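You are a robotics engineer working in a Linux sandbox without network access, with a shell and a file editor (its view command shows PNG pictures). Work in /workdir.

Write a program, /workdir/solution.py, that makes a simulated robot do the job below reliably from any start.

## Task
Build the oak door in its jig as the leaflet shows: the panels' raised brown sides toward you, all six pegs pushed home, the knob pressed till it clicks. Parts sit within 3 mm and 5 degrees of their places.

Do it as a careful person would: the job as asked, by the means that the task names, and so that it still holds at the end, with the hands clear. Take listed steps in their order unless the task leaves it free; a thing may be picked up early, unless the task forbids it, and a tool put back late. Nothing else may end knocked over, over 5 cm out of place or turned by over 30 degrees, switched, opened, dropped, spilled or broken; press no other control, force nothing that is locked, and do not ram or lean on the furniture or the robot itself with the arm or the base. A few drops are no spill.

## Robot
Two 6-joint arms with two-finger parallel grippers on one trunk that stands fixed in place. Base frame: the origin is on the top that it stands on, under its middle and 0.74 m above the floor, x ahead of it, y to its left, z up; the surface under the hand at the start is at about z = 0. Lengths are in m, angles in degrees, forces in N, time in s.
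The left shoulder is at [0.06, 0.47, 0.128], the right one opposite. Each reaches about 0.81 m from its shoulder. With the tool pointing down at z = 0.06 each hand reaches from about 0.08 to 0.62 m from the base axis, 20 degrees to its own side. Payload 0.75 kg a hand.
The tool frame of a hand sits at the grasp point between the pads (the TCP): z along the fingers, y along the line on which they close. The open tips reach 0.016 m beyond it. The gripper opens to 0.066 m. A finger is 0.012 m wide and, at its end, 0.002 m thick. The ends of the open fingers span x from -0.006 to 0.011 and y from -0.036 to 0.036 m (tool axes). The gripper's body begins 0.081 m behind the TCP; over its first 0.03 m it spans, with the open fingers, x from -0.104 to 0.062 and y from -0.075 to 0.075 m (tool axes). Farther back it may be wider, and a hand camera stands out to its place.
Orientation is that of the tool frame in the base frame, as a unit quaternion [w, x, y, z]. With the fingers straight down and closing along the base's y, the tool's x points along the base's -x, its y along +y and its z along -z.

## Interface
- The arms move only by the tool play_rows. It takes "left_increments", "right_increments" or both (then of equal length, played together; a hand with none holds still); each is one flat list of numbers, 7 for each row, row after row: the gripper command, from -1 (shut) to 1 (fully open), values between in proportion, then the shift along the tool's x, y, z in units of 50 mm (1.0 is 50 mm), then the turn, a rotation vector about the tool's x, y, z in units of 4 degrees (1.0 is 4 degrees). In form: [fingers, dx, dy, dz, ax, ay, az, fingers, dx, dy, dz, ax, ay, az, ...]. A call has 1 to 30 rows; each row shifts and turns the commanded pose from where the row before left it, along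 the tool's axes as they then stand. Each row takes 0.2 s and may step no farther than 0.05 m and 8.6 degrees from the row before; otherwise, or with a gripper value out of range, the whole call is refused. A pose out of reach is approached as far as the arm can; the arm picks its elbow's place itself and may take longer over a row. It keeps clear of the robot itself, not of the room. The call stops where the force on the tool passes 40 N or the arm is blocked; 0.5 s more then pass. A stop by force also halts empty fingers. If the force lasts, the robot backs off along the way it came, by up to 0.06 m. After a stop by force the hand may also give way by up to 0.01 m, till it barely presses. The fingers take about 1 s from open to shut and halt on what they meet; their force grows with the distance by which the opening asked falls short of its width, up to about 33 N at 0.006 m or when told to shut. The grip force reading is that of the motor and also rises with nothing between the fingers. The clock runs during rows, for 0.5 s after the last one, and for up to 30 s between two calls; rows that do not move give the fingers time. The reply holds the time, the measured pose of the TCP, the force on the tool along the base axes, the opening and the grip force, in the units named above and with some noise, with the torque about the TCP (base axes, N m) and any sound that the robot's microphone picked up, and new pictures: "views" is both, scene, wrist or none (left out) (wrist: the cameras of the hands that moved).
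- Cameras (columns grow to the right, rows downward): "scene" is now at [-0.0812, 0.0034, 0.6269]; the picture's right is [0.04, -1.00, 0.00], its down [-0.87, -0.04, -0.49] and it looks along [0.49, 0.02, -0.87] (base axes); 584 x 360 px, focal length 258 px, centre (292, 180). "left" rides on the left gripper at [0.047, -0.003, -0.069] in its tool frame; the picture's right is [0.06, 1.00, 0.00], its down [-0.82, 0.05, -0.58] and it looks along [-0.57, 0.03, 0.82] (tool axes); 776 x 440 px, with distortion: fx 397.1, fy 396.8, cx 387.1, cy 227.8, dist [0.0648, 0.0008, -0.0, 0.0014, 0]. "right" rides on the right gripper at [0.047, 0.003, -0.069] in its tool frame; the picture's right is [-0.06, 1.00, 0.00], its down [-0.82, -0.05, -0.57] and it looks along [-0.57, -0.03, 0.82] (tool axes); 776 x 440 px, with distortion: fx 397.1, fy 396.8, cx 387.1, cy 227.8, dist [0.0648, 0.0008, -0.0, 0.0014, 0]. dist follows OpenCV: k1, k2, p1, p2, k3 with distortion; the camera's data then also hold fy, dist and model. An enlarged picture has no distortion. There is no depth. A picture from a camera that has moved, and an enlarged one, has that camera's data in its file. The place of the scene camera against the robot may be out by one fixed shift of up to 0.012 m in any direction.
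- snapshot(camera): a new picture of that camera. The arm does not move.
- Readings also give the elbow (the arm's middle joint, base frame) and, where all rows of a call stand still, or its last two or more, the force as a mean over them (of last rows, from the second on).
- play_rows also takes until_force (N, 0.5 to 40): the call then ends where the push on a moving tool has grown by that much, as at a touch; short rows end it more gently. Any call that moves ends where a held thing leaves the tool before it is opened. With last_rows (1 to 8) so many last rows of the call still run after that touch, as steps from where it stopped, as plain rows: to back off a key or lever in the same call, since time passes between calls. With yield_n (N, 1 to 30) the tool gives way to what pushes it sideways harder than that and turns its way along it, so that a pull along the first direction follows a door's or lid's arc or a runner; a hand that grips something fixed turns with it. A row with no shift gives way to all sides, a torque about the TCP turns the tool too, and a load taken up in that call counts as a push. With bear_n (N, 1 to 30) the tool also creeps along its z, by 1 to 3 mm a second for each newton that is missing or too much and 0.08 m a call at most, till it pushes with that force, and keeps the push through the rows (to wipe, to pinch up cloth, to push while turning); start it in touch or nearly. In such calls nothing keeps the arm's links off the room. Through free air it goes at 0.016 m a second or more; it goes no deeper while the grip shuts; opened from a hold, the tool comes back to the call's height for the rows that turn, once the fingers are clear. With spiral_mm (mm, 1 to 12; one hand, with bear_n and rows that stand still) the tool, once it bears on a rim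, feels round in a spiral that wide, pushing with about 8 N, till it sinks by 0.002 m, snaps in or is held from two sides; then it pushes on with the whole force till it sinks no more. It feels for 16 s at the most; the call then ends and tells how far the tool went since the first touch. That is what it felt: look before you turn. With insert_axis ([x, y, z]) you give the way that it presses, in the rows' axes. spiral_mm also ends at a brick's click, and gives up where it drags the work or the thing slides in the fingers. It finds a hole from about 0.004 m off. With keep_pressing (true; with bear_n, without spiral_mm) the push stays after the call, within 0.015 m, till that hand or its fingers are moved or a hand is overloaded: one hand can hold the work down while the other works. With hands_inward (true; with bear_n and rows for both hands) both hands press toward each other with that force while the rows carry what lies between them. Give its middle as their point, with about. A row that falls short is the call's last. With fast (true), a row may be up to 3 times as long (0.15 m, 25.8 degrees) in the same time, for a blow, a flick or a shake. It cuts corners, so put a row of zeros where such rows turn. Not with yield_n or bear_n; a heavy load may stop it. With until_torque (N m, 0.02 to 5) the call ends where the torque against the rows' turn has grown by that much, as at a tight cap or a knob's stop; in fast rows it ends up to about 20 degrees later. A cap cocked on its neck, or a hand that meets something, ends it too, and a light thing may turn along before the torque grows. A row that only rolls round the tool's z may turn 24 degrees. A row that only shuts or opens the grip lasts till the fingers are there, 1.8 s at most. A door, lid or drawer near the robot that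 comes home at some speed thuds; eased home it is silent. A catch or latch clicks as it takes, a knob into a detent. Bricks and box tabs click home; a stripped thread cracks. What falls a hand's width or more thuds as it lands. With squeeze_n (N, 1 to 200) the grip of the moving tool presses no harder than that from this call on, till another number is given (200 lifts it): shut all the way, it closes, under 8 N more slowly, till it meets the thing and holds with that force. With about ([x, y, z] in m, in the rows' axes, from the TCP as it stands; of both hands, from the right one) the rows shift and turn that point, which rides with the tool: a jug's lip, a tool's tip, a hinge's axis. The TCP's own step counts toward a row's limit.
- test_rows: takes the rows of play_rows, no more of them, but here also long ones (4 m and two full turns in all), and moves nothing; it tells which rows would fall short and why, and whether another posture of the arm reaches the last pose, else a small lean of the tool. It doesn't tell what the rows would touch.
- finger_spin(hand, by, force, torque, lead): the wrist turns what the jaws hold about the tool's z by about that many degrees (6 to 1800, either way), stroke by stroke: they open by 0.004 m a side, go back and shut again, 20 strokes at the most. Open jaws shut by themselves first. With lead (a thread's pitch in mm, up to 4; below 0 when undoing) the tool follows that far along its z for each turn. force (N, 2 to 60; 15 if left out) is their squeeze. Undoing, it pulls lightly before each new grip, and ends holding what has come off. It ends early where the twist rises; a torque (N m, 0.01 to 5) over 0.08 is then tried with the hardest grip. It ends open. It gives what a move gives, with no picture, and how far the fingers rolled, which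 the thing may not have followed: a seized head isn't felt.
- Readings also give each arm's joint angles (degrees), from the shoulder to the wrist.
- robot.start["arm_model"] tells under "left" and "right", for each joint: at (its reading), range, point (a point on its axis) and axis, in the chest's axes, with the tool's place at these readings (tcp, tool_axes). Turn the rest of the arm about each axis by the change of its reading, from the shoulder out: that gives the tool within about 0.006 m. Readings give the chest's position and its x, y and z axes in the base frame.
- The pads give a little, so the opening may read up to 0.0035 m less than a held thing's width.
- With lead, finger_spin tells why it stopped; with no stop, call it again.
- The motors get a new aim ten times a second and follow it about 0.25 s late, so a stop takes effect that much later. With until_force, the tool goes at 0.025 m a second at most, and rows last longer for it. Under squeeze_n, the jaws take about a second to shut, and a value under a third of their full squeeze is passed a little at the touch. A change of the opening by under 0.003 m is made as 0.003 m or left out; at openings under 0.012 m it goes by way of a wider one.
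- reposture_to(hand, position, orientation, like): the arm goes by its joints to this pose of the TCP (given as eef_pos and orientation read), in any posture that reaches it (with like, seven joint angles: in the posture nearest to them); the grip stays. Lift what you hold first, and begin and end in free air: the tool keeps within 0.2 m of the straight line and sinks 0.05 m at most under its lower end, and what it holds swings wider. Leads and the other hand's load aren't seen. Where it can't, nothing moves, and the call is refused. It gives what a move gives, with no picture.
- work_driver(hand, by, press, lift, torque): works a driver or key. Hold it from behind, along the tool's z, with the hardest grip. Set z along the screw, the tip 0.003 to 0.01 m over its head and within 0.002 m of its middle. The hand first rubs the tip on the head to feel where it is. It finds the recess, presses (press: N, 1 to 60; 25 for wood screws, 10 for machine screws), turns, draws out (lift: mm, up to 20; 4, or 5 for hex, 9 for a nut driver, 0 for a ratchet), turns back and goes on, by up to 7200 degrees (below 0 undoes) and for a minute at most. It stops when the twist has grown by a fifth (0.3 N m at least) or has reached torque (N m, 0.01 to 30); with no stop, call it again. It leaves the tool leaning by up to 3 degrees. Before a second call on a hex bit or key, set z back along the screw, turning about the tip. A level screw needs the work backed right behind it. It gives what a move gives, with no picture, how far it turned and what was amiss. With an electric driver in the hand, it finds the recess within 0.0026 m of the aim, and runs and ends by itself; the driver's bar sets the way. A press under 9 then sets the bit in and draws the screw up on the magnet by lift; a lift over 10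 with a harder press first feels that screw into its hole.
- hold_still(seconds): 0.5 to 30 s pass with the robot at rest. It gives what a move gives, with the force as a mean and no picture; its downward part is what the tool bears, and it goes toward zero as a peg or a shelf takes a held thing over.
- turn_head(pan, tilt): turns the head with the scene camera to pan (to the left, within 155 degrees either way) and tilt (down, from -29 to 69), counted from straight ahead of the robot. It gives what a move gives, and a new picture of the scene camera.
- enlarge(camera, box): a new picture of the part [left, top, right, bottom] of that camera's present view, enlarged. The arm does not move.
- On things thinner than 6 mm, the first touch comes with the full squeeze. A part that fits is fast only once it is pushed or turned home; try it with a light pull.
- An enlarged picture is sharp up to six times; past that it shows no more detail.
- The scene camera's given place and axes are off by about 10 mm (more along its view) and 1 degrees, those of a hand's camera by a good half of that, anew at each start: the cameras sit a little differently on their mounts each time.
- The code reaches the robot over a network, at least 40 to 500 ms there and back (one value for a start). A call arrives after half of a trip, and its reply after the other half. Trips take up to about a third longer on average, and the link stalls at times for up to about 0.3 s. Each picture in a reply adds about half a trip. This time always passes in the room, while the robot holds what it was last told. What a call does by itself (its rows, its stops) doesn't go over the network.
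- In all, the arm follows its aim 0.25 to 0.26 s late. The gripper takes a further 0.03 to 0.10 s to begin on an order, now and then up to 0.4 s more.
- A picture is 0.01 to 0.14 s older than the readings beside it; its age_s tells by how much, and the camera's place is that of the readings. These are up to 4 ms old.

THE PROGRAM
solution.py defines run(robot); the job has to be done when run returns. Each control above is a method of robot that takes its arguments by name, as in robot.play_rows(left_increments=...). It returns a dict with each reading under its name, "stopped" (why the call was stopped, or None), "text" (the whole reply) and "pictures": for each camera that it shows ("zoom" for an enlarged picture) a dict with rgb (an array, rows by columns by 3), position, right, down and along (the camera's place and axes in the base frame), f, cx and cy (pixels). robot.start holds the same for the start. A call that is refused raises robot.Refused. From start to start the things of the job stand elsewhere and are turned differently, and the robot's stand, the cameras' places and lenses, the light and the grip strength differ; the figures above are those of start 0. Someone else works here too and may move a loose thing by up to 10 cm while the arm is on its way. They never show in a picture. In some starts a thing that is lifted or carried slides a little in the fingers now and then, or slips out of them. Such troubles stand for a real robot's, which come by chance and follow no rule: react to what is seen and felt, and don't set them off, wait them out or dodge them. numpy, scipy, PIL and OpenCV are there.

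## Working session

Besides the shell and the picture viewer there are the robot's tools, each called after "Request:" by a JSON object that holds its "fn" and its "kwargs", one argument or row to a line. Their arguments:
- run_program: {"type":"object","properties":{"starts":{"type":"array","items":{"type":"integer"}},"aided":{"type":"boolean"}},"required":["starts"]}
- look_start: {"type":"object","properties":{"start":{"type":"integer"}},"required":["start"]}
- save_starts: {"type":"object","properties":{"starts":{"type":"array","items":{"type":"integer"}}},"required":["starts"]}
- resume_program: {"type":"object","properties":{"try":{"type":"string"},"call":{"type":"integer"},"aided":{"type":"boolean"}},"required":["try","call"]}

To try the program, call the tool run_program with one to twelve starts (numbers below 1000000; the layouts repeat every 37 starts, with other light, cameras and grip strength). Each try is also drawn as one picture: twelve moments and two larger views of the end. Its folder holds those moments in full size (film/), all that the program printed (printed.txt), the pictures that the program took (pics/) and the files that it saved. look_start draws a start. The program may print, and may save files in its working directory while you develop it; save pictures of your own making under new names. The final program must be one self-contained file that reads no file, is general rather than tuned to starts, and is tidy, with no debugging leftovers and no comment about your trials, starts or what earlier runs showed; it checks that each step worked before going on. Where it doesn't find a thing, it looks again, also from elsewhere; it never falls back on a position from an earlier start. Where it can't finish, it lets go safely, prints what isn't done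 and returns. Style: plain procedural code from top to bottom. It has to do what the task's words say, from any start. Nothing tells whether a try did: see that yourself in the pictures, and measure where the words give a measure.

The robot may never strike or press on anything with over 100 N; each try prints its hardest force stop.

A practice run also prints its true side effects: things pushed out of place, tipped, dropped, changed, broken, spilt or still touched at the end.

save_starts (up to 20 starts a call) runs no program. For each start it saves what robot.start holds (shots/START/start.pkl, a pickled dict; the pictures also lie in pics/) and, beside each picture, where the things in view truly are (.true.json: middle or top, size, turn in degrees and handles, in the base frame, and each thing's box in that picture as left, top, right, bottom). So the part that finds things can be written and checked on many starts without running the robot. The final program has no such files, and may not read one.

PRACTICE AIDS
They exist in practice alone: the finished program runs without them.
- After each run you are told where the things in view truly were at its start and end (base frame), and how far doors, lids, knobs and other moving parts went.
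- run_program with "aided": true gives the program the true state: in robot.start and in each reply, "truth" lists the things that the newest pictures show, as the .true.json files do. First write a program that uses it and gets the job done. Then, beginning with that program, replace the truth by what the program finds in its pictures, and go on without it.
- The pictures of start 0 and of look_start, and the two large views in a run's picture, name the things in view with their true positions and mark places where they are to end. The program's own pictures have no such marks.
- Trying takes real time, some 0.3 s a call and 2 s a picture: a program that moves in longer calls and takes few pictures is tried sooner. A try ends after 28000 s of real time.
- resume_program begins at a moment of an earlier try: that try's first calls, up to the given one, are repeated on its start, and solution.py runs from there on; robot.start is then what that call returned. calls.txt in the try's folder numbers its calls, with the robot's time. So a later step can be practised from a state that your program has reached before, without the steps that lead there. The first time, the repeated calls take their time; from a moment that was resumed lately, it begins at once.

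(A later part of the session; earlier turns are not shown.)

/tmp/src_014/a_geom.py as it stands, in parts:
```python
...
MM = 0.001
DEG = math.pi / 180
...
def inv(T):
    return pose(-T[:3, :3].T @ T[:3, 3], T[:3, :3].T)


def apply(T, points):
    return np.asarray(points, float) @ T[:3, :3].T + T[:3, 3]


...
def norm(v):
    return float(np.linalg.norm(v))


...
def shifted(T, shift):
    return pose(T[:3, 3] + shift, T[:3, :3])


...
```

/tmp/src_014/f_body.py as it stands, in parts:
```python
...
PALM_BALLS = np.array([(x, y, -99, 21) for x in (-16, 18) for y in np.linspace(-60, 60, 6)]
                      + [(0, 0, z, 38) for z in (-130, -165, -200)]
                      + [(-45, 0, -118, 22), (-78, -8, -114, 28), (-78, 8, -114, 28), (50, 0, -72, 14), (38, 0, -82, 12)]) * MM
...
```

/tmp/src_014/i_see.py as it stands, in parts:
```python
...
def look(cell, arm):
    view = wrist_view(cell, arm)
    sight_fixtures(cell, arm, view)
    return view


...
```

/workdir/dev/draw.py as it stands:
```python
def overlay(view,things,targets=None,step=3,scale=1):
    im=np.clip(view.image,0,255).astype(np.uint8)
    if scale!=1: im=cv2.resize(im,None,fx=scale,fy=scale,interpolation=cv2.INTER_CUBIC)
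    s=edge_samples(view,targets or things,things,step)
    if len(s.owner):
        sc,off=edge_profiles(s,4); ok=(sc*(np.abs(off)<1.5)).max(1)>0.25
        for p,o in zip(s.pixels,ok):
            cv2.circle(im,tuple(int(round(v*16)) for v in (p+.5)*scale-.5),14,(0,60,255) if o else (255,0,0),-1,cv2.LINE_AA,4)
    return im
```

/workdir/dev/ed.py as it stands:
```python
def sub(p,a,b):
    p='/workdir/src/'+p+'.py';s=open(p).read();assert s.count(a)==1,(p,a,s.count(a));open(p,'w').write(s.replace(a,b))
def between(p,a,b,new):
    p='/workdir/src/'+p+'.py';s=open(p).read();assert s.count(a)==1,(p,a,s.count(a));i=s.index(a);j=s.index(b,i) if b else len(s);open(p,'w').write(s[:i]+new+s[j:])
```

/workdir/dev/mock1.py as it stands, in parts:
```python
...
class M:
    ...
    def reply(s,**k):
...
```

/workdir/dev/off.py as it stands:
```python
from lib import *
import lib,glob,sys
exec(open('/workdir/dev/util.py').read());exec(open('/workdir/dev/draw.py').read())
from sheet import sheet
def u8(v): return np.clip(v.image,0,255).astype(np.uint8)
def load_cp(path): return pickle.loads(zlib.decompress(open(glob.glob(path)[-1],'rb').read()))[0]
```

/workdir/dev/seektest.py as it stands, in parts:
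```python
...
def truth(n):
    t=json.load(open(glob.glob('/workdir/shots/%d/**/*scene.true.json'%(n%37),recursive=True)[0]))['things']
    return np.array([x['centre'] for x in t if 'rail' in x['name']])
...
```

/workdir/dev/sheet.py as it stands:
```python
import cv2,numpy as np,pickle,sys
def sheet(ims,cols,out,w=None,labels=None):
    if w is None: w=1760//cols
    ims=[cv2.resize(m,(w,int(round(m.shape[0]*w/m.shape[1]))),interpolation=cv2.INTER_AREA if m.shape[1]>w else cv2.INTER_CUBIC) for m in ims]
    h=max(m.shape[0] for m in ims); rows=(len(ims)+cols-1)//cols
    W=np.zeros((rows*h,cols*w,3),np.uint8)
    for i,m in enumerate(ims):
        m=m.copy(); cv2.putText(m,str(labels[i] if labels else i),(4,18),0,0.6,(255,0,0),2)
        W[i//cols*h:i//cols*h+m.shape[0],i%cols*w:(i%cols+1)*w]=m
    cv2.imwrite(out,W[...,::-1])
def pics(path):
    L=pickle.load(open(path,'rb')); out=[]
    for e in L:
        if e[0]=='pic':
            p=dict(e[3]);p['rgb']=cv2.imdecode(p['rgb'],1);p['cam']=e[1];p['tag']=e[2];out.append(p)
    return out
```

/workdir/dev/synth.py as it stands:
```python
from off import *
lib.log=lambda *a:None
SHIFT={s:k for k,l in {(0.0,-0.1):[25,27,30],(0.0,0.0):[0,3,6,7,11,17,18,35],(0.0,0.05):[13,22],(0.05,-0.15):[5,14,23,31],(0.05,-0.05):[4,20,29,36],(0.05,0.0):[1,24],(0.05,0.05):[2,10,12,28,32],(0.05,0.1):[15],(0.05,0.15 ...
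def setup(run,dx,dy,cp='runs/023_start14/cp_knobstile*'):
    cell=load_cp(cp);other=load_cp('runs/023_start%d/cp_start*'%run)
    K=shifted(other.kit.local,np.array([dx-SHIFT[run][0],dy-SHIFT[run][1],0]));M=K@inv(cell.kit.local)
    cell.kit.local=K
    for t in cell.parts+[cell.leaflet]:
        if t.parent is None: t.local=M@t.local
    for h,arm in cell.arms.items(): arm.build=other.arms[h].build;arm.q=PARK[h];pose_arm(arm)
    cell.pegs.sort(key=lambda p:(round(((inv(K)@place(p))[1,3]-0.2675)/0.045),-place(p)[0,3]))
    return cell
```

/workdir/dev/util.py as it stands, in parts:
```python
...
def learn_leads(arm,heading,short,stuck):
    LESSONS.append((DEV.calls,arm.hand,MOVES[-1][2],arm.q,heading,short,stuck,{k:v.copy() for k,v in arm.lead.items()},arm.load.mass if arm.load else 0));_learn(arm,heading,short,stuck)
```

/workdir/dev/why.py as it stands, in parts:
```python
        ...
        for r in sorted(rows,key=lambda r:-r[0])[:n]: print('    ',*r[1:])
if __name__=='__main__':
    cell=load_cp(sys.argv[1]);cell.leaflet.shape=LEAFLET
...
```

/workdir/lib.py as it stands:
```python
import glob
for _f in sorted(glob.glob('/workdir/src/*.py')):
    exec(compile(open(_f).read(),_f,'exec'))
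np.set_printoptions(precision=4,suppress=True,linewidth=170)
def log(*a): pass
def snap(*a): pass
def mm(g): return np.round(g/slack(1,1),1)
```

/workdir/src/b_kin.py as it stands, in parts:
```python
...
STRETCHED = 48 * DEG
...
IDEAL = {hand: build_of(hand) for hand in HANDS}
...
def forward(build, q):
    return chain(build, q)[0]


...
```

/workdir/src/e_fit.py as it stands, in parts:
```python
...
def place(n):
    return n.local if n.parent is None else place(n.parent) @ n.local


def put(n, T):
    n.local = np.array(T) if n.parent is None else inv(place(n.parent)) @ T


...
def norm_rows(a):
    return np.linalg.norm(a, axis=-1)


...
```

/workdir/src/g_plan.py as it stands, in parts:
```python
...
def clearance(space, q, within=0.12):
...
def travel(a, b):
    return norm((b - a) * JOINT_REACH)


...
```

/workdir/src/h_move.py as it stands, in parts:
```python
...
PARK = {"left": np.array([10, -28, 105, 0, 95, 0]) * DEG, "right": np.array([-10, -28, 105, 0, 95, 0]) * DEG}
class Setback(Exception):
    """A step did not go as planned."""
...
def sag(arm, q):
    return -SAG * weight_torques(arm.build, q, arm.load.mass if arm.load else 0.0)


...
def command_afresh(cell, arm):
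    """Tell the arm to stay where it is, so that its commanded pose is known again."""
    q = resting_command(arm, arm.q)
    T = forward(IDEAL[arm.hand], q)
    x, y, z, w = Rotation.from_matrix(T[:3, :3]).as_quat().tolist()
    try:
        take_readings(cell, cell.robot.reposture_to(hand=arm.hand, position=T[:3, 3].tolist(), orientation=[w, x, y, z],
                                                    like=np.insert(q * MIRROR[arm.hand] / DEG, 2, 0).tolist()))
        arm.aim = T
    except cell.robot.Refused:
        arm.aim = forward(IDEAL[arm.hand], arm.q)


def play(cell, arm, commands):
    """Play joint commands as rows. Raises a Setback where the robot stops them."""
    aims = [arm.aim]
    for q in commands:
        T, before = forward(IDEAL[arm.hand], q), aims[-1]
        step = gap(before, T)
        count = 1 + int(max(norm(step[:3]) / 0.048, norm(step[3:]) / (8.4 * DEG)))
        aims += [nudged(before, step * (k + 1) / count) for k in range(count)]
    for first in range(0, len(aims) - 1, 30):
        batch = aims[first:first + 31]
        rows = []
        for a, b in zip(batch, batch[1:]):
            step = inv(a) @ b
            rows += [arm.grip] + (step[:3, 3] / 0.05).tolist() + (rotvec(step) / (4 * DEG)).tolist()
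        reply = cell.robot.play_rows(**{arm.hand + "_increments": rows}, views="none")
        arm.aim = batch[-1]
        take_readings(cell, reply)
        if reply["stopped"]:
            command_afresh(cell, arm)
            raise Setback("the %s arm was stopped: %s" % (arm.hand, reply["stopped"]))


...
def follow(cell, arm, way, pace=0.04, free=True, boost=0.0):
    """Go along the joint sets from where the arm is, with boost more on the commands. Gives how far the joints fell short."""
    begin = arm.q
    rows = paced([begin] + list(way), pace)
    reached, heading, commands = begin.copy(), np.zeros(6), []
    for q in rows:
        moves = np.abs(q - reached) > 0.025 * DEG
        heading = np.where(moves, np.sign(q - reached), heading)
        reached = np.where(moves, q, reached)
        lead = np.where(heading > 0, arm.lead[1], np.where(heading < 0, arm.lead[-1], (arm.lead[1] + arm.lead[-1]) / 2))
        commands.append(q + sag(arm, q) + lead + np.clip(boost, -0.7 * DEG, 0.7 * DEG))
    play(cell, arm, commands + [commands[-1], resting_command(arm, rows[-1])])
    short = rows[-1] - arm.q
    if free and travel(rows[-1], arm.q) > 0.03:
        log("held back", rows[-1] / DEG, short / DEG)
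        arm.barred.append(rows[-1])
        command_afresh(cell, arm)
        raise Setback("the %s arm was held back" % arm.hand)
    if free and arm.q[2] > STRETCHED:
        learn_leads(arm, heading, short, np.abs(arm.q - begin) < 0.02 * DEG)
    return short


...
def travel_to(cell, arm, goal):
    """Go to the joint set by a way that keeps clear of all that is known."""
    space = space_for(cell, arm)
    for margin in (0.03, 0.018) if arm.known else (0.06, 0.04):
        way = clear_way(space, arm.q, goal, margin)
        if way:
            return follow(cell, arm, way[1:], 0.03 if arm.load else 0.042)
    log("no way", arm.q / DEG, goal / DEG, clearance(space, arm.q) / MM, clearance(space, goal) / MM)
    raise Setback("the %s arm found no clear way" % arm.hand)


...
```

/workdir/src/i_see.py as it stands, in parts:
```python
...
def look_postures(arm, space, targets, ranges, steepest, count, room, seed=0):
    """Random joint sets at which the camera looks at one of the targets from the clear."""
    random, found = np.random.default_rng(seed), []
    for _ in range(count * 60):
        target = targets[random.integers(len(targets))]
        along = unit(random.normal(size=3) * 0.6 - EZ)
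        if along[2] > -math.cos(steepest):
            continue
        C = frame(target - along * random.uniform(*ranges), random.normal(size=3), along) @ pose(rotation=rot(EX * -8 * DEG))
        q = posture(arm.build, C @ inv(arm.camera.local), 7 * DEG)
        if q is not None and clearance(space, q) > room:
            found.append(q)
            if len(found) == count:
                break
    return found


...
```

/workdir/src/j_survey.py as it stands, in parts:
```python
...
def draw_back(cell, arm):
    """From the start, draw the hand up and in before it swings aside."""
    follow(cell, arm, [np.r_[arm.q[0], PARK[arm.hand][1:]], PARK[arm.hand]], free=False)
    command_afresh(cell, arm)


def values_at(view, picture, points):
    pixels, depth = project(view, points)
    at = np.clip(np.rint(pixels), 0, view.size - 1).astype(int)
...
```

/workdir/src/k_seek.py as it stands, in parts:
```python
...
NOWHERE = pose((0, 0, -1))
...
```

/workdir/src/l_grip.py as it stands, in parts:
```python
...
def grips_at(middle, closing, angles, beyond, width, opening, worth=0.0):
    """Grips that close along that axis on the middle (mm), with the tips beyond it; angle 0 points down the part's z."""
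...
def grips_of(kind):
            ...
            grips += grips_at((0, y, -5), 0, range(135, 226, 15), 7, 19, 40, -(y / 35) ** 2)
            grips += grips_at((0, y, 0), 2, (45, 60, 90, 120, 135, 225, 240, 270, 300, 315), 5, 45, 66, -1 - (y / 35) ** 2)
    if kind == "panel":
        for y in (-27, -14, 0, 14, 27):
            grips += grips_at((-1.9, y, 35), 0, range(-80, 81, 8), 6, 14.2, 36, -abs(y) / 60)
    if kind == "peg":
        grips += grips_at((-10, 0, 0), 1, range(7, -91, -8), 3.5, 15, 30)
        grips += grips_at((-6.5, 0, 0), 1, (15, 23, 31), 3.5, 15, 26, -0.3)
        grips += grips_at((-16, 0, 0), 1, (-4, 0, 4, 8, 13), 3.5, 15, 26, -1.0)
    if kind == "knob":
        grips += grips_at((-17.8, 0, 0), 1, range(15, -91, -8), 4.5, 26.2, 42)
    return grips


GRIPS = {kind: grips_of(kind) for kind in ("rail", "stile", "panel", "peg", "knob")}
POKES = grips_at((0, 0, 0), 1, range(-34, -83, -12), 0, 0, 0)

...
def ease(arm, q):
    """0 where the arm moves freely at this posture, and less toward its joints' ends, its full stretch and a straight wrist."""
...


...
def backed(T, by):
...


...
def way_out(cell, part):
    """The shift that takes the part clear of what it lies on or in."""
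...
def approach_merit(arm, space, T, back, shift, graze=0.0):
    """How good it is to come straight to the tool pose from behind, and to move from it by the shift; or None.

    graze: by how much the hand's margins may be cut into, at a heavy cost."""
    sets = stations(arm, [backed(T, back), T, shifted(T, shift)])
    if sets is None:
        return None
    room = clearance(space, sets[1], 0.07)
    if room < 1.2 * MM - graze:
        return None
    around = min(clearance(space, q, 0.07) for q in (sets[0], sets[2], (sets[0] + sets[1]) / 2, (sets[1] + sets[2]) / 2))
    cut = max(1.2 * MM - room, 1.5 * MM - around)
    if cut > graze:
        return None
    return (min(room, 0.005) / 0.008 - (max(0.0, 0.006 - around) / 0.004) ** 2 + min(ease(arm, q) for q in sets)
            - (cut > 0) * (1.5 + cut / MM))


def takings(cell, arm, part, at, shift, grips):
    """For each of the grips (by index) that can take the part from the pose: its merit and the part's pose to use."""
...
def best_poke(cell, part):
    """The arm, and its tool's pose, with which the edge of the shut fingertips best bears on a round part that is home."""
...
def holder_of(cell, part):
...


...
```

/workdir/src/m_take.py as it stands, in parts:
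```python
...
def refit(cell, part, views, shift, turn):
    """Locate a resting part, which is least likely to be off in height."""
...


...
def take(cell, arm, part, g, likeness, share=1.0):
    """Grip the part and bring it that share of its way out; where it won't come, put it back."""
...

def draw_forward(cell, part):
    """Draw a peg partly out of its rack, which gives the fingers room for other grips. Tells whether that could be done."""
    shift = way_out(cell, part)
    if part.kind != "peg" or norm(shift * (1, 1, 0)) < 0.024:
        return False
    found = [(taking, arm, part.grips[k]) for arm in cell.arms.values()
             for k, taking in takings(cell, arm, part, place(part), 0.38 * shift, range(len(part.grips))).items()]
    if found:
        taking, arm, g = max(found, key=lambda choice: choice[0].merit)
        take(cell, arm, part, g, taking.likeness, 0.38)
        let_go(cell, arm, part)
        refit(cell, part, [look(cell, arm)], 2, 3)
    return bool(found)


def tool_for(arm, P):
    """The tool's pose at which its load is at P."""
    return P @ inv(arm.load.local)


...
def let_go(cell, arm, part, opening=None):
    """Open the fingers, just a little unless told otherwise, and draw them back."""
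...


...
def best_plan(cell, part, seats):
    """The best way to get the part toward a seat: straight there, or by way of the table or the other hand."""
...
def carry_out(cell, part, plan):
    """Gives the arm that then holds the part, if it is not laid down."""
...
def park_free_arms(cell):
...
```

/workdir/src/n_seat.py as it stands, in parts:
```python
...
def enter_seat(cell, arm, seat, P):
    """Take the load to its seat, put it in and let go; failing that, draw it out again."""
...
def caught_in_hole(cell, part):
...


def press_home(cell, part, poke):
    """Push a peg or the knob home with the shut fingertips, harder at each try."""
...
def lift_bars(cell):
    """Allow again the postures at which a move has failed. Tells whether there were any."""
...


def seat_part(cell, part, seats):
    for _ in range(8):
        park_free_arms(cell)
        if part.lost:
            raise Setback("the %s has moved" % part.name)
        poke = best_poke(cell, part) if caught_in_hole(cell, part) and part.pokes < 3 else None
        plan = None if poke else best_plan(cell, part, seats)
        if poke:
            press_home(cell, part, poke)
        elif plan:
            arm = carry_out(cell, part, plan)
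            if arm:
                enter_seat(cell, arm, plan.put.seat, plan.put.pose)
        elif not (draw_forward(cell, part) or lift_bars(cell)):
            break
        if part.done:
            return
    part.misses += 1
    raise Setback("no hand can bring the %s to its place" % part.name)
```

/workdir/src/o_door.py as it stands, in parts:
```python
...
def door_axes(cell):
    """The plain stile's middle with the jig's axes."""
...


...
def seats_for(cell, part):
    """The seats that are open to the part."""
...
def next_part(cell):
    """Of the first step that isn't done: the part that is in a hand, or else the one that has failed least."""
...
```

```bash
cd /workdir; ./py 200 - <<'E'
from off import *
allp=[]
for d in sorted(glob.glob('runs/02[47]_start*')):
    M=pickle.load(open(d+'/moves.pkl','rb'));out=[]
    for m in M:
        if travel(m[3],PARK[m[1]])<0.06:
            a=Record(build=IDEAL[m[1]],load=Record(mass=m[6]))
            e=(m[4][-1]-sag(a,m[3])-m[3])/DEG;allp.append(e)
            if np.abs(e/[0.6,1.3,1.2,0.7,0.9,0.9]).max()>1: out.append('%d%s:%s'%(m[0],m[1][0],np.round(e,1).tolist()))
    if out: print(d[5:],len(out),*out[:3])
allp=np.array(allp);print(len(allp),np.round(np.percentile(np.abs(allp),[50,90,97],axis=0),2))
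E
grep -h "held back" runs/027_start*/log.txt | grep -v SETB | cut -c1-140
```

```text
024_start0 2 2l:[-1.0, 1.2, -0.1, 0.8, 0.1, -1.0] 5r:[1.6, 0.8, 0.0, -1.2, 0.3, 1.6]
024_start13 2 2l:[-1.2, 0.8, -0.2, 1.1, 0.3, -1.2] 5r:[2.4, 1.0, -0.2, -1.8, 0.3, 2.0]
024_start17 10 2l:[-1.0, 0.6, 0.1, 1.1, -0.1, -0.7] 5r:[1.7, 1.5, -0.8, -1.4, 0.3, 1.5] 98r:[-0.6, -0.1, 3.5, 0.7, -3.2, -0.3]
024_start2 2 2l:[-1.3, 1.0, -0.5, 1.0, 0.5, -1.2] 5r:[2.1, 1.2, -0.4, -1.7, 0.3, 1.9]
024_start20 8 2l:[-1.6, 0.9, -0.4, 1.0, 0.5, -1.6] 4r:[0.8, 0.8, -0.0, -0.9, -0.1, 0.8] 332r:[0.7, -0.3, -0.1, -0.5, 0.0, 0.4]
024_start22 1 4r:[2.0, 0.9, -0.6, -1.7, 0.6, 1.8]
024_start26 9 87l:[-0.7, 0.2, -0.3, 0.1, 0.1, -0.9] 177l:[-0.6, -0.1, 0.1, 0.1, -0.1, -0.8] 221l:[-0.9, 0.3, -0.3, 0.4, -0.1, -1.0]
024_start31 3 2l:[-1.7, 0.5, 0.1, 1.4, 0.2, -1.3] 5r:[1.0, 0.8, -0.0, -0.9, 0.1, 0.9] 168r:[0.6, -0.3, -0.2, -0.1, 0.2, 0.8]
024_start35 10 2l:[-1.6, 0.9, -0.3, 1.2, 0.3, -1.4] 5r:[1.3, 1.0, -0.7, -1.1, 0.5, 1.0] 230r:[-1.1, -0.3, 1.3, 1.0, -0.6, -0.9]
024_start5 2 2l:[-2.2, 0.8, -0.8, 1.6, 0.7, -2.0] 4r:[0.7, 0.7, -0.1, -0.6, -0.0, 0.7]
024_start6 2 1l:[-1.2, 1.0, -0.3, 1.1, -0.1, -1.1] 4r:[2.1, 0.9, -0.2, -1.5, 0.4, 2.2]
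024_start9 2 417l:[-0.6, 0.2, 0.0, 0.1, -0.2, -0.6] 889l:[0.7, 0.1, -0.2, -0.5, -0.4, 0.6]
027_start1 5 2l:[-1.5, 1.1, -0.4, 1.3, 0.6, -1.4] 5r:[1.4, 0.8, -0.5, -0.9, 0.5, 1.2] 397r:[-0.4, -0.6, 1.2, -0.0, -0.5, -0.7]
027_start10 3 2l:[-1.0, 1.1, -0.1, 1.0, 0.2, -1.0] 5r:[2.1, 0.7, -0.5, -1.7, 0.5, 2.0] 885l:[0.6, -0.1, -0.0, -0.4, -0.1, 0.7]
027_start11 9 1l:[-1.0, 1.0, -0.2, 0.7, 0.1, -1.1] 4r:[2.0, 1.2, -0.3, -1.6, 0.3, 1.5] 120l:[-0.7, 0.0, 0.2, 0.0, 0.1, -0.5]
027_start12 4 2l:[-1.3, 0.8, -0.3, 1.0, 0.3, -1.2] 5r:[1.1, 0.9, -0.1, -1.0, 0.0, 1.1] 806l:[-0.8, 0.2, 0.6, 0.3, -0.4, -0.7]
027_start13 6 2l:[-1.2, 0.8, -0.3, 1.2, 0.5, -1.2] 5r:[2.3, 1.0, -0.2, -1.9, 0.3, 2.0] 55r:[0.6, 0.1, -0.0, -0.1, -0.0, 0.4]
027_start22 15 1l:[-0.6, 0.9, -0.5, 0.9, 0.4, -0.5] 4r:[2.1, 0.9, -0.5, -1.6, 0.6, 1.7] 201l:[-0.6, 0.2, -0.1, 0.4, 0.3, -1.0]
027_start3 2 2l:[-1.5, 1.0, -0.4, 1.1, -0.0, -1.2] 5r:[1.1, 0.9, -0.2, -1.1, 0.4, 1.0]
027_start31 3 2l:[-1.7, 0.5, 0.0, 1.5, 0.2, -1.5] 5r:[1.1, 0.8, -0.1, -1.0, 0.1, 0.9] 392r:[0.8, -0.2, 0.0, -0.2, -0.1, 0.7]
027_start6 25 1l:[-1.3, 0.9, -0.3, 1.1, -0.1, -1.4] 4r:[2.1, 0.8, -0.3, -1.5, 0.4, 2.0] 56r:[-0.9, -0.1, 0.1, 0.2, -0.1, -0.7]
027_start7 2 1l:[-1.2, 0.9, -0.1, 0.9, -0.2, -1.0] 4r:[1.4, 1.0, -0.5, -1.1, 0.5, 1.2]
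027_start8 2 247l:[-0.6, 0.1, -0.3, 0.3, 0.0, -0.6] 762l:[0.7, -0.0, -0.9, -0.1, 0.1, 0.4]
627 [[0.24 0.21 0.27 0.14 0.16 0.27]
 [0.98 0.65 0.68 0.49 0.43 0.87]
 [1.7  0.95 0.98 1.21 0.65 1.49]]
1474/2580 held back [10 -28 105 0 95 0] [-2.48 0.16 -1.37 0.23 -0.78 -0.99]
1041/2249 held back [10 -28 105 0 95 0] [-2.52 -0.4 0.52 0.89 0.63 -2.42]
149/926 held back [126.58 21.26 68.03 -12.68 89.91 98.95] [6.78 8.06 1.31 -5.95 -4.21 15.03]
151/929 held back [123.34 23.22 69.67 -12.83 85.28 109.53] [1.24 2.51 0.49 -0.22 -1.69 1.23]
153/931 held back [125.06 15.83 70.71 -9.02 95.33 66.69] [2.3 -3.82 0.91 2.82 6.83 -32.69]
160/973 held back [-10 -28 105 0 95 0] [-151.99 -12.71 -19.38 12.31 47.29 -164.8]
```

```bash
cd /workdir; cat dev/sumry.py; ./py dev/sumry.py 027 | cut -c1-200; grep -n "def best_views" -A14 src/e_fit.py; grep -n "JOINT_LOW\b.*=\|JOINT_HIGH.*=\|def joint_room" -A2 src/b_kin.py
```

```text
import sys,glob,re,pickle,os,numpy as np
def errors(tr):
    things=tr if isinstance(tr,list) else tr.get('things',[])
    st=[t for t in things if t['name'].startswith('plain')]
    if not st: return 'no stile'
    c=np.array(st[0]['centre'])*1000;out=[]
    want={'knob stile':[(0,0,170)],'end rail':[(0,-157.5,85),(0,157.5,85)],'double':[(0,0,85)],'raised':[(-1.9,-78.7,84.5),(-1.9,78.7,84.5)],'walnut':[(-6.5,y,z) for y in(-157.5,0,157.5) for z in(5.5,164.5)],'door knob':[(-17,-80,172.5)]}
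    n=0
    for t in things:
        for k,ws in want.items():
            if t['name'].startswith(k):
                d=min((np.array(t['centre'])*1000-c-w for w in ws),key=np.linalg.norm);n+=1
                if np.linalg.norm(d)>2.2: out.append('%s%s'%(k[:6],np.round(d).astype(int).tolist()))
    return 'n=%d '%n+' '.join(out)
for d in sorted(glob.glob('/workdir/runs/%s_*'%sys.argv[1]),key=lambda d:int(d.split('start')[-1])):
    L=open(d+'/log.txt').read().splitlines() if os.path.exists(d+'/log.txt') else []
    print('==',d.split('_')[-1],L[-1][:60] if L else '',errors(pickle.load(open(d+'/truth.pkl','rb'))) if os.path.exists(d+'/truth.pkl') else '')
    ev=[re.sub(r'/\d+ +',' ',l).replace('SETBACK the','!').replace('HEARD heard:','~')[:int(sys.argv[2]) if len(sys.argv)>2 else 62] for l in L if re.search('SETBACK|HEARD|STOP|CRASH',l)]
    if ev: print('   ',' | '.join(ev[:14]),'...%d'%len(ev) if len(ev)>14 else '')
== start1 1072/2292 END n=13 
    1058 ~ snap 
== start3 869/1709 END n=13 walnut[-2, 0, 0] walnut[-2, -1, 0]
    848 ~ snap 
== start6 1136/2409 END n=13 
    409 ! fingers don't find the rail 3 where it was | 1042 ! left arm was held back | 1121 ~ snap 
== start7 163/986 END n=13 knob s[306, 63, -162] end ra[316, -112, -98] double[239, -309, -98] end ra[384, -270, -97] raised[156, -378, -28] raised[231, -378, -28] walnut[80, -16, 2] walnut[80, 28, 2]
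== start8 910/2053 END n=13 
    895 ~ snap 
== start10 892/1722 END n=13 walnut[-2, 0, 0]
    877 ~ snap 
== start11 840/1970 END n=13 
    818 ~ snap 
== start12 860/1920 END n=13 
    845 ~ snap 
== start13 1667/2980 END n=13 
    748 ! fingers don't find the peg 5 where it was | 980 ! peg 5 won't go into its hole | 1205 ! peg 5 won't go into its hole | 1426 ! peg 5 won't go into its hole | 1475 ! left arm was held back | 1
== start15 264/537 END n=13 knob s[160, 189, -174] end ra[186, 32, -110] raised[10, -252, -40] raised[85, -252, -40] walnut[-66, 110, -10] walnut[-66, 154, -10] walnut[-66, 200, -10] walnut[-66, 244, 
    96 SETBACK no hand can bring the rail 1 to its place | 216 SETBACK no hand can bring the rail 1 to its place | 224 SETBACK no hand can bring the rail 1 to its place | 232 SETBACK no hand can bring
== start22 1159/2789 END n=11 walnut[-128, 74, -22] door k[23, 483, -178]
    961 ! peg 6 can't be made out in the hand | 976 ! peg 6 can't be made out in the hand | 990 ! peg 6 can't be made out in the hand | 1047 ! peg 5 is nowhere to be seen | 1101 ! peg 5 is nowhere to 
== start31 898/1986 END n=13 
    884 ~ snap 
11:JOINT_LOW = np.array([-140, -75, 20, -172, 11, -172]) * DEG
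12:JOINT_HIGH = np.array([140, 68, 165, 172, 123, 172]) * DEG
13-STRETCHED = 48 * DEG
14-
--
78:def joint_room(q):
79-    return min((q - JOINT_LOW).min(), (JOINT_HIGH - q).min())
80-
```

```bash
cd /workdir; sed -n '/^def seek/,$p' src/k_seek.py
```

```text
def seek(cell, part, views, traces, spot):
    """The best fit of the part round that spot of the table, or None."""
    others = [t for t in scene_of(cell) if t is not part]
    poses = likely_poses(part, traces, others, spot - 0.04, spot + (0.04, 0.04, 0.1))
    best = max((judge(cell, part, T, views, traces) for T in poses), key=lambda r: r.merit, default=None)
    if best and best.overall > 0.4 and part.kind in ("stile", "panel"):
        slides = [pose((0, y * MM, 0)) for y in range(-88, 89, 16) if best.weakest < 0.5]
        for moves in (slides, HALF_TURNS):
            tried = [best] + [judge(cell, part, best.pose @ S, views, traces) for S in moves]
            best = max(tried, key=lambda r: r.total * (r.merit - best.merit + 0.3))
    return best


def peaks(heap, least, count):
    """The places of the highest heaps in a map of the table, as indices."""
    found = []
    for _ in range(count):
        soft = cv2.GaussianBlur(heap, (0, 0), 2.5)
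        i, j = np.unravel_index(soft.argmax(), soft.shape)
        if soft[i, j] > least:
            found.append((i, j))
        heap[max(0, i - 9):i + 10, max(0, j - 9):j + 10] = 0
    return found


def on_table(traces, floor):
    """Which points of a grid at the table's height lie within the rows and columns in which bare table shows."""
    bare = np.any([values_at(t.view, t.bare, floor) for t in traces], 0)
    spans = [bare.mean(axis) > 0.12 for axis in (1, 0)]
    return np.outer(*[np.maximum.accumulate(s) & np.maximum.accumulate(s[::-1])[::-1] for s in spans])


def trace_spots(cell, part, traces):
    """Places near the table where fresh colour gathers, and places that no view shows; the largest first."""
    step = 0.008 if part.mass > 0.03 else 0.005
    grid, sides = grid_points(WORK_LOW, WORK_HIGH * (1, 1, 0.3), step)
    against, fresh, shown = (a.reshape(sides) for a in trace_values(traces, grid))
    floor = grid.reshape(*sides, 3)[:, :, 1]
    boxes = boxes_of([t for t in scene_of(cell) if t is not part])
    vacant = np.array([box_gaps(boxes, row, 0.01) > 0.004 for row in floor])
    within = np.min([norm_rows(floor - arm.build.base[:3, 3]) for arm in cell.arms.values()], 0) < 0.62
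    within &= on_table(traces, floor * (1, 1, 0))
    heap = ((against < 0.15) * np.minimum(fresh, 3)).max(2) * within
    hidden = (shown[:, :, 1] == 0) & vacant & within
    return ([floor[at] for at in peaks(heap.astype(np.float32), 0.12 if part.mass > 0.03 else 0.05, 6)],
            [floor[at] for at in peaks(hidden.astype(np.float32), 0.1, 30)])


def find_loose(cell, part, views, near=None, guesses=()):
    """Find the part anywhere, in these views and as many more as it takes. near: where it was last; guesses: likely poses."""
    looked = []
    guesses = [T for T in guesses if all(apart(part, T, place(other)) > 0.012 for other in cell.parts if other is not part)]
    for _ in range(14):
        traces = [traces_in(v, [t for t in scene_of(cell) if t is not part], part.kind) for v in views]
        spots, hidden = trace_spots(cell, part, traces)
        if near is not None:
            spots.sort(key=lambda spot: norm((spot - near)[:2]) > 0.2)
            hidden.sort(key=lambda spot: norm((spot - near)[:2]))
        doubtful = []
        for T, spot in [(T, T[:3, 3]) for T in guesses] + [(None, spot) for spot in spots]:
            result = seek(cell, part, views, traces, spot) if T is None else judge(cell, part, T, views, traces)
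            log("seek", part.name, spot / MM, result and (result.pose[:3, 3] / MM).round(), result and (round(result.merit, 2), round(result.weakest, 2), result.total, result.checked))
            if result and result.merit > (0.5 if is_round(part) else 0.62) and result.checked:
                put(part, result.pose)
                return True
            doubtful.append((-1 if not result else result.merit if result.checked or T is None else 0.3, len(doubtful), spot))
        put(part, NOWHERE)
        doubtful = [d for d in sorted(doubtful, reverse=True) if sum(norm(d[2] - p) < 0.05 for p in looked) < 1 + (d[0] > 0.3)]
        hidden = [spot for spot in hidden if all(norm(spot - p) > 0.05 for p in looked)]
        places = [d[2] for d in doubtful if d[0] > 0.1] + hidden[:1] + [d[2] for d in doubtful]
        if not places:
            break
        looked.append(places[0])
        views += look_round(cell, places[0] + np.array(corners_of((-0.04, 0, 0.04), (-0.04, 0, 0.04), [0.002])), views, 2)
    return False


def groove_signs(cell, rail, views):
    """For each narrow side of the rail: how many samples of a groove's edges should show, and how many do."""
    trial = thing(rail.name, RAILS[-1, 1], place(rail))
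    things = [t for t in scene_of(cell) if t is not rail] + [trial]
    counts = np.zeros((2, 2))
    for view in views:
        samples = edge_samples(view, [trial], things, 4)
        if not len(samples.owner):
            continue
        own = trial.shape.points[samples.index]
        mirrored = project(view, apply(place(trial), own * (-1, 1, 1)))[0]
        wide = np.abs(((mirrored - samples.pixels) * samples.across).sum(1)) > 4.5
        lips = (np.abs(np.abs(own[:, 0]) - 3.8 * MM) < 1e-5) & (np.abs(own[:, 1]) > 22 * MM) & (np.abs(own[:, 2]) < 58 * MM) & wide
        samples.faint[:] = True
        score, offset = edge_profiles(samples, 4)
        support = (score * (np.abs(offset) < 1.6)).max(1) > 0.15
        for i, side in enumerate((-1, 1)):
            k = lips & (own[:, 1] * side > 0)
            counts[i] += k.sum(), support[k].sum()
    return counts


def read_grooves(cell, rails, views):
    """Give each rail its grooves, looking at the narrow sides that the views leave in doubt."""
    tried = []
    for _ in range(9):
        odds = []
        for rail in rails:
            count, shown = groove_signs(cell, rail, views).T
            odds.append(np.minimum(count, 60) / 60 * np.clip((shown / np.maximum(count, 1) - 0.55) / 0.25, -1, 1))
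        doubles = 1 - sum(len(rail.grooves) == 2 for rail in cell.rails if all(rail is not r for r in rails))
        cases = sorted(((sum(o[i] * (1 if side in grooves else -1) for o, grooves in zip(odds, case) for i, side in enumerate((-1, 1))), case)
                        for case in itertools.product(((-1,), (1,), (-1, 1)), repeat=len(rails))
                        if sum(len(grooves) == 2 for grooves in case) == doubles), reverse=True)
        for rail, grooves in zip(rails, cases[0][1]):
            rail.grooves, rail.shape = grooves, RAILS[grooves]
        log("grooves", np.array(odds).ravel(), cases[0])
        if len(cases) == 1 or cases[0][0] - cases[1][0] > 1.2:
            return True
        doubts = [(tried.count((k, side)) + abs(o[i]), k, side) for k, o in enumerate(odds) for i, side in enumerate((-1, 1))
                  if any((side in cases[0][1][k]) != (side in case[k]) for merit, case in cases if merit > cases[0][0] - 1.2)
                  and place(rails[k])[2, 1] * side > -0.5 and tried.count((k, side)) < 2]
        if not doubts:
            break
        _, k, side = min(doubts)
        tried.append((k, side))
        T = place(rails[k])
        for view in look_round(cell, apply(T, corners_of((-0.004, 0.004), [0.024 * side], np.linspace(-0.05, 0.05, 5))), views, 1, T[:3, 1] * side):
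            fit([view], [rails[k]], scene_of(cell), [(view.camera, slack(1, 0.2))], (14, 4))
            views.append(view)
    return False
```

```bash
cd /workdir; grep -n "def best_views" -A14 src/*.py | cut -d- -f3- ; ./py 100 - <<'E'
import pickle,glob,numpy as np
for d in sorted(glob.glob('runs/02[347]_start*')):
    try: tr=pickle.load(open(d+'/truth.pkl','rb'))
    except Exception: continue
    things=tr if isinstance(tr,list) else tr.get('things',[])
    lo=[t for t in things if t['name'].startswith('plain')];up=[t for t in things if t['name'].startswith('knob s')]
    if not lo or not up or abs(up[0]['centre'][2]-lo[0]['centre'][2]-0.17)>0.01: continue
    pegs=sorted([t['centre'] for t in things if t['name'].startswith('walnut')],key=lambda c:(c[2]>0.1,c[1]))
    print(d[5:],[round((c[0]-(up if c[2]>0.1 else lo)[0]['centre'][0])*1000) for c in pegs],'lean',round((up[0]['centre'][0]-lo[0]['centre'][0])*1000),'dz',round((up[0]['centre'][2]-lo[0]['centre'][2])*1000),[round((t['centre'][0]-up[0]['centre'][0])*1000) for t in things if t['name'].startswith('door knob')])
print([t for t in things if t['name'].startswith('walnut')][0])
E
```

```text
src/k_seek.py:159:def best_views(part, things, views, count, least=3):
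    seen = [len(edge_samples(v, [part], things, 14).owner) for v in views]
    return [views[k] for k in np.argsort(seen)[::-1][:count] if seen[k] >= least]


def judge(cell, part, T, views, traces):
    """Fit the part from that pose on. Gives the fit, with the pose and how well edges and colours bear it out."""
    extent = part.shape.high - part.shape.low
    spread = np.array([0, 8, 8]) if is_round(part) else np.where(extent == extent.max(), 10, 3)
    put(part, T)
    chosen = best_views(part, scene_of(cell), views, 4)
    fit(chosen, [part], scene_of(cell), [(part, slack(3, spread))], (14, 8), 4 if is_round(part) else 9)
    result = fit(chosen, [part], scene_of(cell), [(part, slack(2, spread / 2))], (4,), 3 if is_round(part) else 6)
    against, fresh, _ = trace_values([t for t in traces if any(t.view is v for v in chosen)], apply(place(part), part.skin * 0.9))
    ranges = [norm(place(view.camera)[:3, 3] - place(part)[:3, 3]) for view in chosen]
023_start14 [-7, -7, -7, -8, -8, -7] lean 0 dz 170 [-17]
023_start16 [-7, -8, -8, -8, -8, -8] lean 0 dz 170 [-18]
023_start23 [-6, -7, -8, -6, -6, -8] lean 0 dz 170 [-16]
023_start24 [-9, -8, -8, -8, -8, -8] lean 0 dz 170 [-18]
023_start28 [-8, -7, -7, -7, -7, -7] lean -1 dz 170 [-17]
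023_start4 [-7, -7, -8, -7, -7, -7] lean 0 dz 170 [-17]
023_start5 [-7, -8, -8, -73, -7, -8] lean 0 dz 170 [6]
024_start0 [-7, -7, -7, -8, -7, -7] lean 0 dz 170 [-17]
024_start17 [-7, -7, -7, -7, -7, -8] lean 0 dz 170 [-18]
024_start2 [-7, -7, -7, -8, -8, -8] lean 0 dz 170 [-18]
024_start20 [-9, -8, -7, -8, -8, -7] lean 0 dz 170 [-18]
024_start26 [-8, -8, -7, -8, -7, -7] lean 0 dz 170 [-17]
024_start35 [-7, -7, -8, -7, -7, -7] lean -1 dz 170 [-17]
024_start5 [-8, -8, -7, -7, -7, -8] lean 0 dz 170 [-18]
024_start9 [-8, -7, -7, -8, -8, -7] lean 0 dz 170 [-17]
027_start1 [-8, -7, -8, -7, -7, -7] lean 0 dz 170 [-17]
027_start10 [-8, -7, -8, -8, -8, -9] lean 0 dz 170 [-18]
027_start11 [-7, -7, -8, -7, -7, -7] lean -1 dz 170 [-17]
027_start12 [-7, -7, -7, -7, -7, -7] lean -1 dz 170 [-17]
027_start13 [-8, -8, -7, -8, -8, -7] lean 0 dz 170 [-17]
027_start22 [-8, -134, -8, -7] lean 0 dz 170 [6]
027_start3 [-7, -7, -7, -8, -8, -7] lean -1 dz 170 [-17]
027_start31 [-8, -8, -7, -7, -7, -7] lean -1 dz 170 [-17]
027_start6 [-7, -7, -7, -6, -6, -6] lean -1 dz 170 [-17]
027_start8 [-8, -7, -8, -8, -8, -7] lean 0 dz 170 [-17]
{'name': 'walnut peg', 'centre': [0.342, -0.028, 0.04], 'size': [0.015, 0.015, 0.042], 'yaw': -101.0, 'tilt': 93, 'foot_top_z': [0.03, 0.05]}
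```

```bash
cd /workdir; for r in 027_start10 027_start3 024_start20 027_start6; do echo $r; grep -E "seated (peg|knob) [0-9T]|PLAN (peg|knob) [0-9lr]" runs/$r/log.txt | sed -E 's/ +/ /g; s/PLAN (peg [0-9]|knob) (left|right) ([a-z]+).*/\n\1 \2 \3:/; s/^[0-9]+\/[0-9]+ //; s/seated peg /p/; s/ True \[([^ ]+) .*/:\1/' | tr '\n' ' ' | cut -c1-900; echo; done; awk -F/ '$1>=600 && $1<=660' runs/027_start10/log.txt | grep -E "feed|seated|in hole" | cut -c1-100 | head -40
```

```text
027_start10
 peg 1 left hole: p1:-12.3 p1:-6.4 p1:-0.3  peg 2 left hole: p2:-0.6  peg 3 left hole: p3:-0.6  peg 4 left hole: p4:-7.8 p4:-1.2  peg 5 left hole: p5:-0.4  peg 6 left table:  peg 6 left hole: p6:-0.5  knob left table:  knob left hole: seated knob:-0.3 p1:-1.4 p2:-1.3 p3:-1.6 p4:-1.2 p5:-1.8 p6:-1.6 seated knob:0.4 

027_start3
 peg 1 left hole: p1:0  peg 2 left hole: p2:-9.9 p2:-0.5  peg 3 left hole: p3:-0.6  peg 4 left hole: p4:-1.2 p4:1  peg 5 left hole: p5:-0.3  peg 6 left hole: p6:-0.7  knob left table:  knob left hole: seated knob:-0.2 p1:-2.6 p1:-2.4 p2:-1.3 p3:-1.6 p4:-1.3 p5:-1.5 p6:-1.3 seated knob:0 

024_start20
 peg 1 left hole: p1:-0.3  peg 2 right hole: p1:-0.2  peg 2 right hole: p2:-1  peg 3 left hole: p3:-0.4  peg 4 left hole: p4:-0.6  peg 5 left hole: p5:-11.1 p5:-0.3  peg 6 left hole: p6:-0.6  knob left table:  knob left hole: seated knob:-0.4 p1:-0.2 p2:-2 p3:-1 p4:-1 p5:-1 p6:-1.3 seated knob:0.3 

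027_start6
 peg 1 left hole: p1:-2.6 p1:-0.1  peg 2 left hole: p2:-1.3 p2:-0.2  peg 3 left hole: p3:-0.8  peg 4 left hole: p4:-12.6 p4:-0.7  peg 5 left hole: p5:-0.2  peg 6 left table:  peg 6 left hole: p6:-1.7 p6:-0.4 p1:-0.7 p2:-1.5 p3:-0.8 p4:-1.4 p5:-1.7 p6:-0.6  knob left table:  knob left hole: seated knob:-0.5 p1:-0.8 p2:-1.6 p3:-0.7 p4:-1.4 p5:-1.7 p6:-1 seated knob:-0 

613/1181  feed 0 [37.6 -0.9 0.6 -0.3 0.3 -0.3] F [-2.2 3.9 -3]
614/1183  feed 0 [32.6 0.3 -0.1 0.6 0.3 0.1] F [1.2 -4.2 2.8]
615/1184  feed 0 [29.2 -1 0.4 -0.2 -0 -0] F [-0.6 1.1 -3]
616/1186  feed 0 [25.1 0.7 -0.5 0.8 0.1 0.1] F [1.1 -2.4 0.5]
617/1188  feed 0 [22.2 -0.2 0.1 -0.1 0.4 -0.2] F [1 -3.5 1.3]
618/1189  feed 0 [18.2 -0.2 0.3 0.6 0.1 0.1] F [1.8 -3.7 2.5]
619/1191  feed 0 [14.3 -1 0.7 -0.2 0.4 -0.4] F [1 -1.3 0.5]
620/1193  feed 0 [10.4 0 0.2 0.6 0.6 -0] F [2.3 -5.2 1.6]
621/1195  feed 0 [6.8 -1.3 0.8 0.1 -0.2 -0.2] F [-0.2 -1.4 -2.1]
622/1196  feed 0 [3.6 -0.2 0.3 0.9 -0.2 0.2] F [1.2 -4.4 0.6]
623/1198  feed 0 [3.3 -0.7 0.9 -0.1 -0.3 0] F [-2.3 1.3 -1.8]
624/1199  feed 3 [3.2 -0.6 0.9 -0.1 -0.3 0] F [-3.6 1.1 -1]
625/1200  feed 6 [3.2 -0.7 1 0 -0.3 -0.1] F [-5.6 0.5 0.3]
626/1201  feed 9 [2.8 -0.4 1 0.1 -0.2 -0.1] F [-8.9 -1.6 4]
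629/1202  in hole [-0.1 -0.9 0.5 -0.2 -0.8 0.5] lean [10.1 -0 0.6 -0 3.1 -0.1]
634/1210  seated peg 3 True [-0.6 -0.6 -0.7 -0 -1.6 0.3]
656/1259  feed 0 [26.3 -0 -0.8 0.1 0.3 0] F [-0.3 -0.9 -0.1]
657/1260  feed 0 [23.4 0 -0.3 0.5 -0 -0] F [-0.7 0.7 -0.3]
658/1262  feed 0 [23.2 0.1 0 0.4 -0.2 0.2] F [-4.4 1.8 1.7]
659/1263  feed 3 [21.1 -0.5 -0.7 0.6 0 0.1] F [-0.6 -1.8 -1]
660/1264  feed 3 [20.4 -0.5 -0.8 0.5 0.1 0.1] F [-0.8 -3.3 -0.6]
```

```bash
cd /workdir; cp -r src old/src_1900; cd dev; python3 - <<'E'
from ed import *
# resync
sub('h_move','''    """Tell the arm to stay where it is, so that its commanded pose is known again."""''','''    """Tell the arm to stay where it is. Its commanded pose, which the robot alters near its limits, is then known again."""''')
sub('h_move','''        arm.aim = T
    except cell.robot.Refused:
        arm.aim = forward(IDEAL[arm.hand], arm.q)
''','''        arm.aim = T
    except cell.robot.Refused:
        log("refused afresh")
        print("The %s arm takes no fresh command here." % arm.hand)
''')
sub('h_move','''        if reply["stopped"]:
            command_afresh(cell, arm)''','''        if reply["stopped"]:
            arm.aim = forward(IDEAL[arm.hand], arm.q)
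            command_afresh(cell, arm)''')
sub('h_move','''    if free and travel(rows[-1], arm.q) > 0.03:
        log("held back", rows[-1] / DEG, short / DEG)
        arm.barred.append(rows[-1])
        command_afresh(cell, arm)
        raise Setback("the %s arm was held back" % arm.hand)
    if free and arm.q[2] > STRETCHED:
        learn_leads(arm, heading, short, np.abs(arm.q - begin) < 0.02 * DEG)
    return short
''','''    if not free:
        return short
    if travel(0, short) > 0.012:
        log("far off", rows[-1] / DEG, short / DEG)
        command_afresh(cell, arm)
    if travel(0, short) > 0.03:
        log("held back", rows[-1] / DEG, short / DEG)
        arm.barred.append(rows[-1])
        raise Setback("the %s arm was held back" % arm.hand)
    if arm.q[2] > STRETCHED:
        learn_leads(arm, heading, short, np.abs(arm.q - begin) < 0.02 * DEG)
    return short
''')
sub('h_move','''            return follow(cell, arm, way[1:], 0.03 if arm.load else 0.042)
''','''            command_afresh(cell, arm)
            follow(cell, arm, way[1:], 0.03 if arm.load else 0.042)
            command_afresh(cell, arm)
            return
''')
sub('j_survey','''PARK[arm.hand]], free=False)
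    command_afresh(cell, arm)
''','''PARK[arm.hand]], free=False)
''')
# looks keep in front of the shoulders
sub('i_see','''        if q is not None and clearance(space, q) > room:''','''        if q is not None and abs(q[0]) < 100 * DEG and clearance(space, q) > room:''')
# post
sub('l_grip','''    return (min(room, 0.005) / 0.008 - (max(0.0, 0.006 - around) / 0.004) ** 2 + min(ease(arm, q) for q in sets)
            - (cut > 0) * (1.5 + cut / MM))''','''    from_post = min((norm_rows(apply(U, PALM_BALLS[:, :3])[:, :2]) - PALM_BALLS[:, 3]).min() for U in (T, backed(T, back)))
    return (min(room, 0.005) / 0.008 - (max(0.0, 0.006 - around) / 0.004) ** 2 + min(ease(arm, q) for q in sets)
            - (cut > 0) * (1.5 + cut / MM) - (max(0.0, 0.06 - from_post) / 0.035) ** 2)''')
# outer grips
sub('l_grip','''        grips += grips_at((-16, 0, 0), 1, (-4, 0, 4, 8, 13), 3.5, 15, 26, -1.0)
''','')
sub('l_grip','''POKES = grips_at(''','''PEG_END_GRIPS = grips_at((-16, 0, 0), 1, (-8, -4, 0, 4, 8), 3.5, 15, 26, -0.5)
POKES = grips_at(''')
between('m_take','def draw_forward','def tool_for','''def draw_forward(cell, part, plan):
    """Draw a peg partly out of its rack, where the plan has no safe grip for it. Tells whether that was done."""
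    if part.kind != "peg" or holder_of(cell, part) or (plan and plan.take.merit > -1):
        return False
    shift, part.grips = way_out(cell, part), GRIPS["peg"] + PEG_END_GRIPS
    found = [(taking, arm, part.grips[k]) for arm in cell.arms.values() if norm(shift * (1, 1, 0)) > 0.024
             for k, taking in takings(cell, arm, part, place(part), 0.38 * shift, range(len(part.grips))).items()
             if plan is None or taking.merit > plan.take.merit + 0.5]
    if found:
        taking, arm, g = max(found, key=lambda choice: choice[0].merit)
        log("PLAN draw", part.name, taking.merit, g.middle / MM)
        take(cell, arm, part, g, taking.likeness, 0.38)
        let_go(cell, arm, part)
        refit(cell, part, [look(cell, arm)], 2, 3)
    return bool(found)


''')
between('n_seat','def seat_part',None,'''def seat_part(cell, part, seats):
    for _ in range(8):
        park_free_arms(cell)
        if part.lost:
            raise Setback("the %s has moved" % part.name)
        poke = best_poke(cell, part) if caught_in_hole(cell, part) and part.pokes < 4 else None
        plan = None if poke else best_plan(cell, part, seats)
        if poke:
            press_home(cell, part, poke)
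        elif draw_forward(cell, part, plan):
            continue
        elif plan:
            arm = carry_out(cell, part, plan)
            if arm:
                enter_seat(cell, arm, plan.put.seat, plan.put.pose)
        elif lift_bars(cell):
            continue
        elif holder_of(cell, part):
            set_down(cell, holder_of(cell, part))
        else:
            break
        if part.done:
            return
    part.misses += 1
    raise Setback("no hand can bring the %s to its place" % part.name)
''')
E
cat > /workdir/dev/pegplan.py <<'E'
from synth import *
from multiprocessing import Pool
lib.log=lambda *a:None
def job(a):
    run,dx,dy=a
    cell=setup(run,dx,dy);out=[]
    def fake_take(cell,arm,part,g,S,share):
        put(part,shifted(place(part),share*way_out(cell,part)))
    tags=[]
    lib.take=fake_take;lib.let_go=lambda *a:None;lib.refit=lambda *a:None;lib.look=lambda *a:None
    lib.log=lambda *a:tags.append('D%.1f/%d '%(a[2],a[3][0])) if a[0]=='PLAN draw' else None
    for k in range(7):
        part=next_part(cell);t=time.time();tags.clear()
        for _ in range(3):
            plan=best_plan(cell,part,seats_for(cell,part))
            if not draw_forward(cell,part,plan): break
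        tag=''.join(tags)
        if plan is None: out.append(tag+'NONE');part.done=True;put(part,NOWHERE);continue
        tm=plan.take.merit
        if plan.put.seat.name=='table':
            put(part,plan.put.pose);plan=best_plan(cell,part,seats_for(cell,part));tag+='T'
        P=plan.put.pose;T=P@plan.grip.pose;D=inv(door_axes(cell))@P
        out.append('%s%s%s%+d(%.1f,%.1f)'%(tag,plan.arm.hand[0],'lo' if D[2,3]<0.1 else 'up',round(D[1,3]/0.157),tm,plan.put.merit-plan.put.seat.worth))
        put(part,P);part.done=True
    return a,out
if __name__=='__main__':
    with Pool(2) as p:
        for a,o in p.imap(job,[(r,dx,dy) for dx,dy in eval(sys.argv[1]) for r in eval(sys.argv[2])]): print(a,*o,flush=True)
E
cd /workdir; cat lib.py | head -20; cat py
```

```text
import glob
for _f in sorted(glob.glob('/workdir/src/*.py')):
    exec(compile(open(_f).read(),_f,'exec'))
np.set_printoptions(precision=4,suppress=True,linewidth=170)
def log(*a): pass
def snap(*a): pass
def mm(g): return np.round(g/slack(1,1),1)
#!/bin/bash
# usage: ./py [seconds] script args  (or script on stdin with -)
T=120; if [[ $1 =~ ^[0-9]+$ ]]; then T=$1; shift; fi
cd /workdir; OMP_NUM_THREADS=1 OPENBLAS_NUM_THREADS=1 PYTHONPATH=/workdir:/workdir/dev:$PYTHONPATH timeout -s INT $T python3 "$@"
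```

```bash
cd /workdir; for f in runs/0{1[4-9],2*}_start*/log.txt; do awk -v f=$(echo $f | cut -d/ -f2) '/PLAN/{p=$3" "$4" "$5" "$6; n=$1} /left the tool|not between the fingers/&&/STOP|not between/{print f, $1, "|", n, p}' $f; done; ls -d runs/02[2-7]* | wc -l
```

```text
014_start14 193/337 | 184/322 rail 1 right mortise
014_start14 220/389 | 208/368 rail 1 right mortise
014_start14 247/441 | 235/420 rail 1 right mortise
014_start16 670/1057 | 659/1034 peg 2 left hole
014_start18 604/1195 | 592/1166 peg 4 left hole
016_start16 318/592 | 290/538 panel 1 right bay
016_start18 217/509 | 203/482 rail 3 left mortise
016_start24 566/1140 | 500/1028 peg 4 left hole
016_start24 567/1141 | 500/1028 peg 4 left hole
016_start3 258/500 | 247/482 panel 1 right bay
023_start14 106/233 | 95/214 rail 1 right mortise
023_start23 81/243 | 70/222 rail 1 right table
023_start23 483/1038 | 471/1016 knob stile right top
024_start2 203/475 | 191/451 rail 2 right mortise
024_start6 96/299 | 82/268 rail 1 left table
39
```

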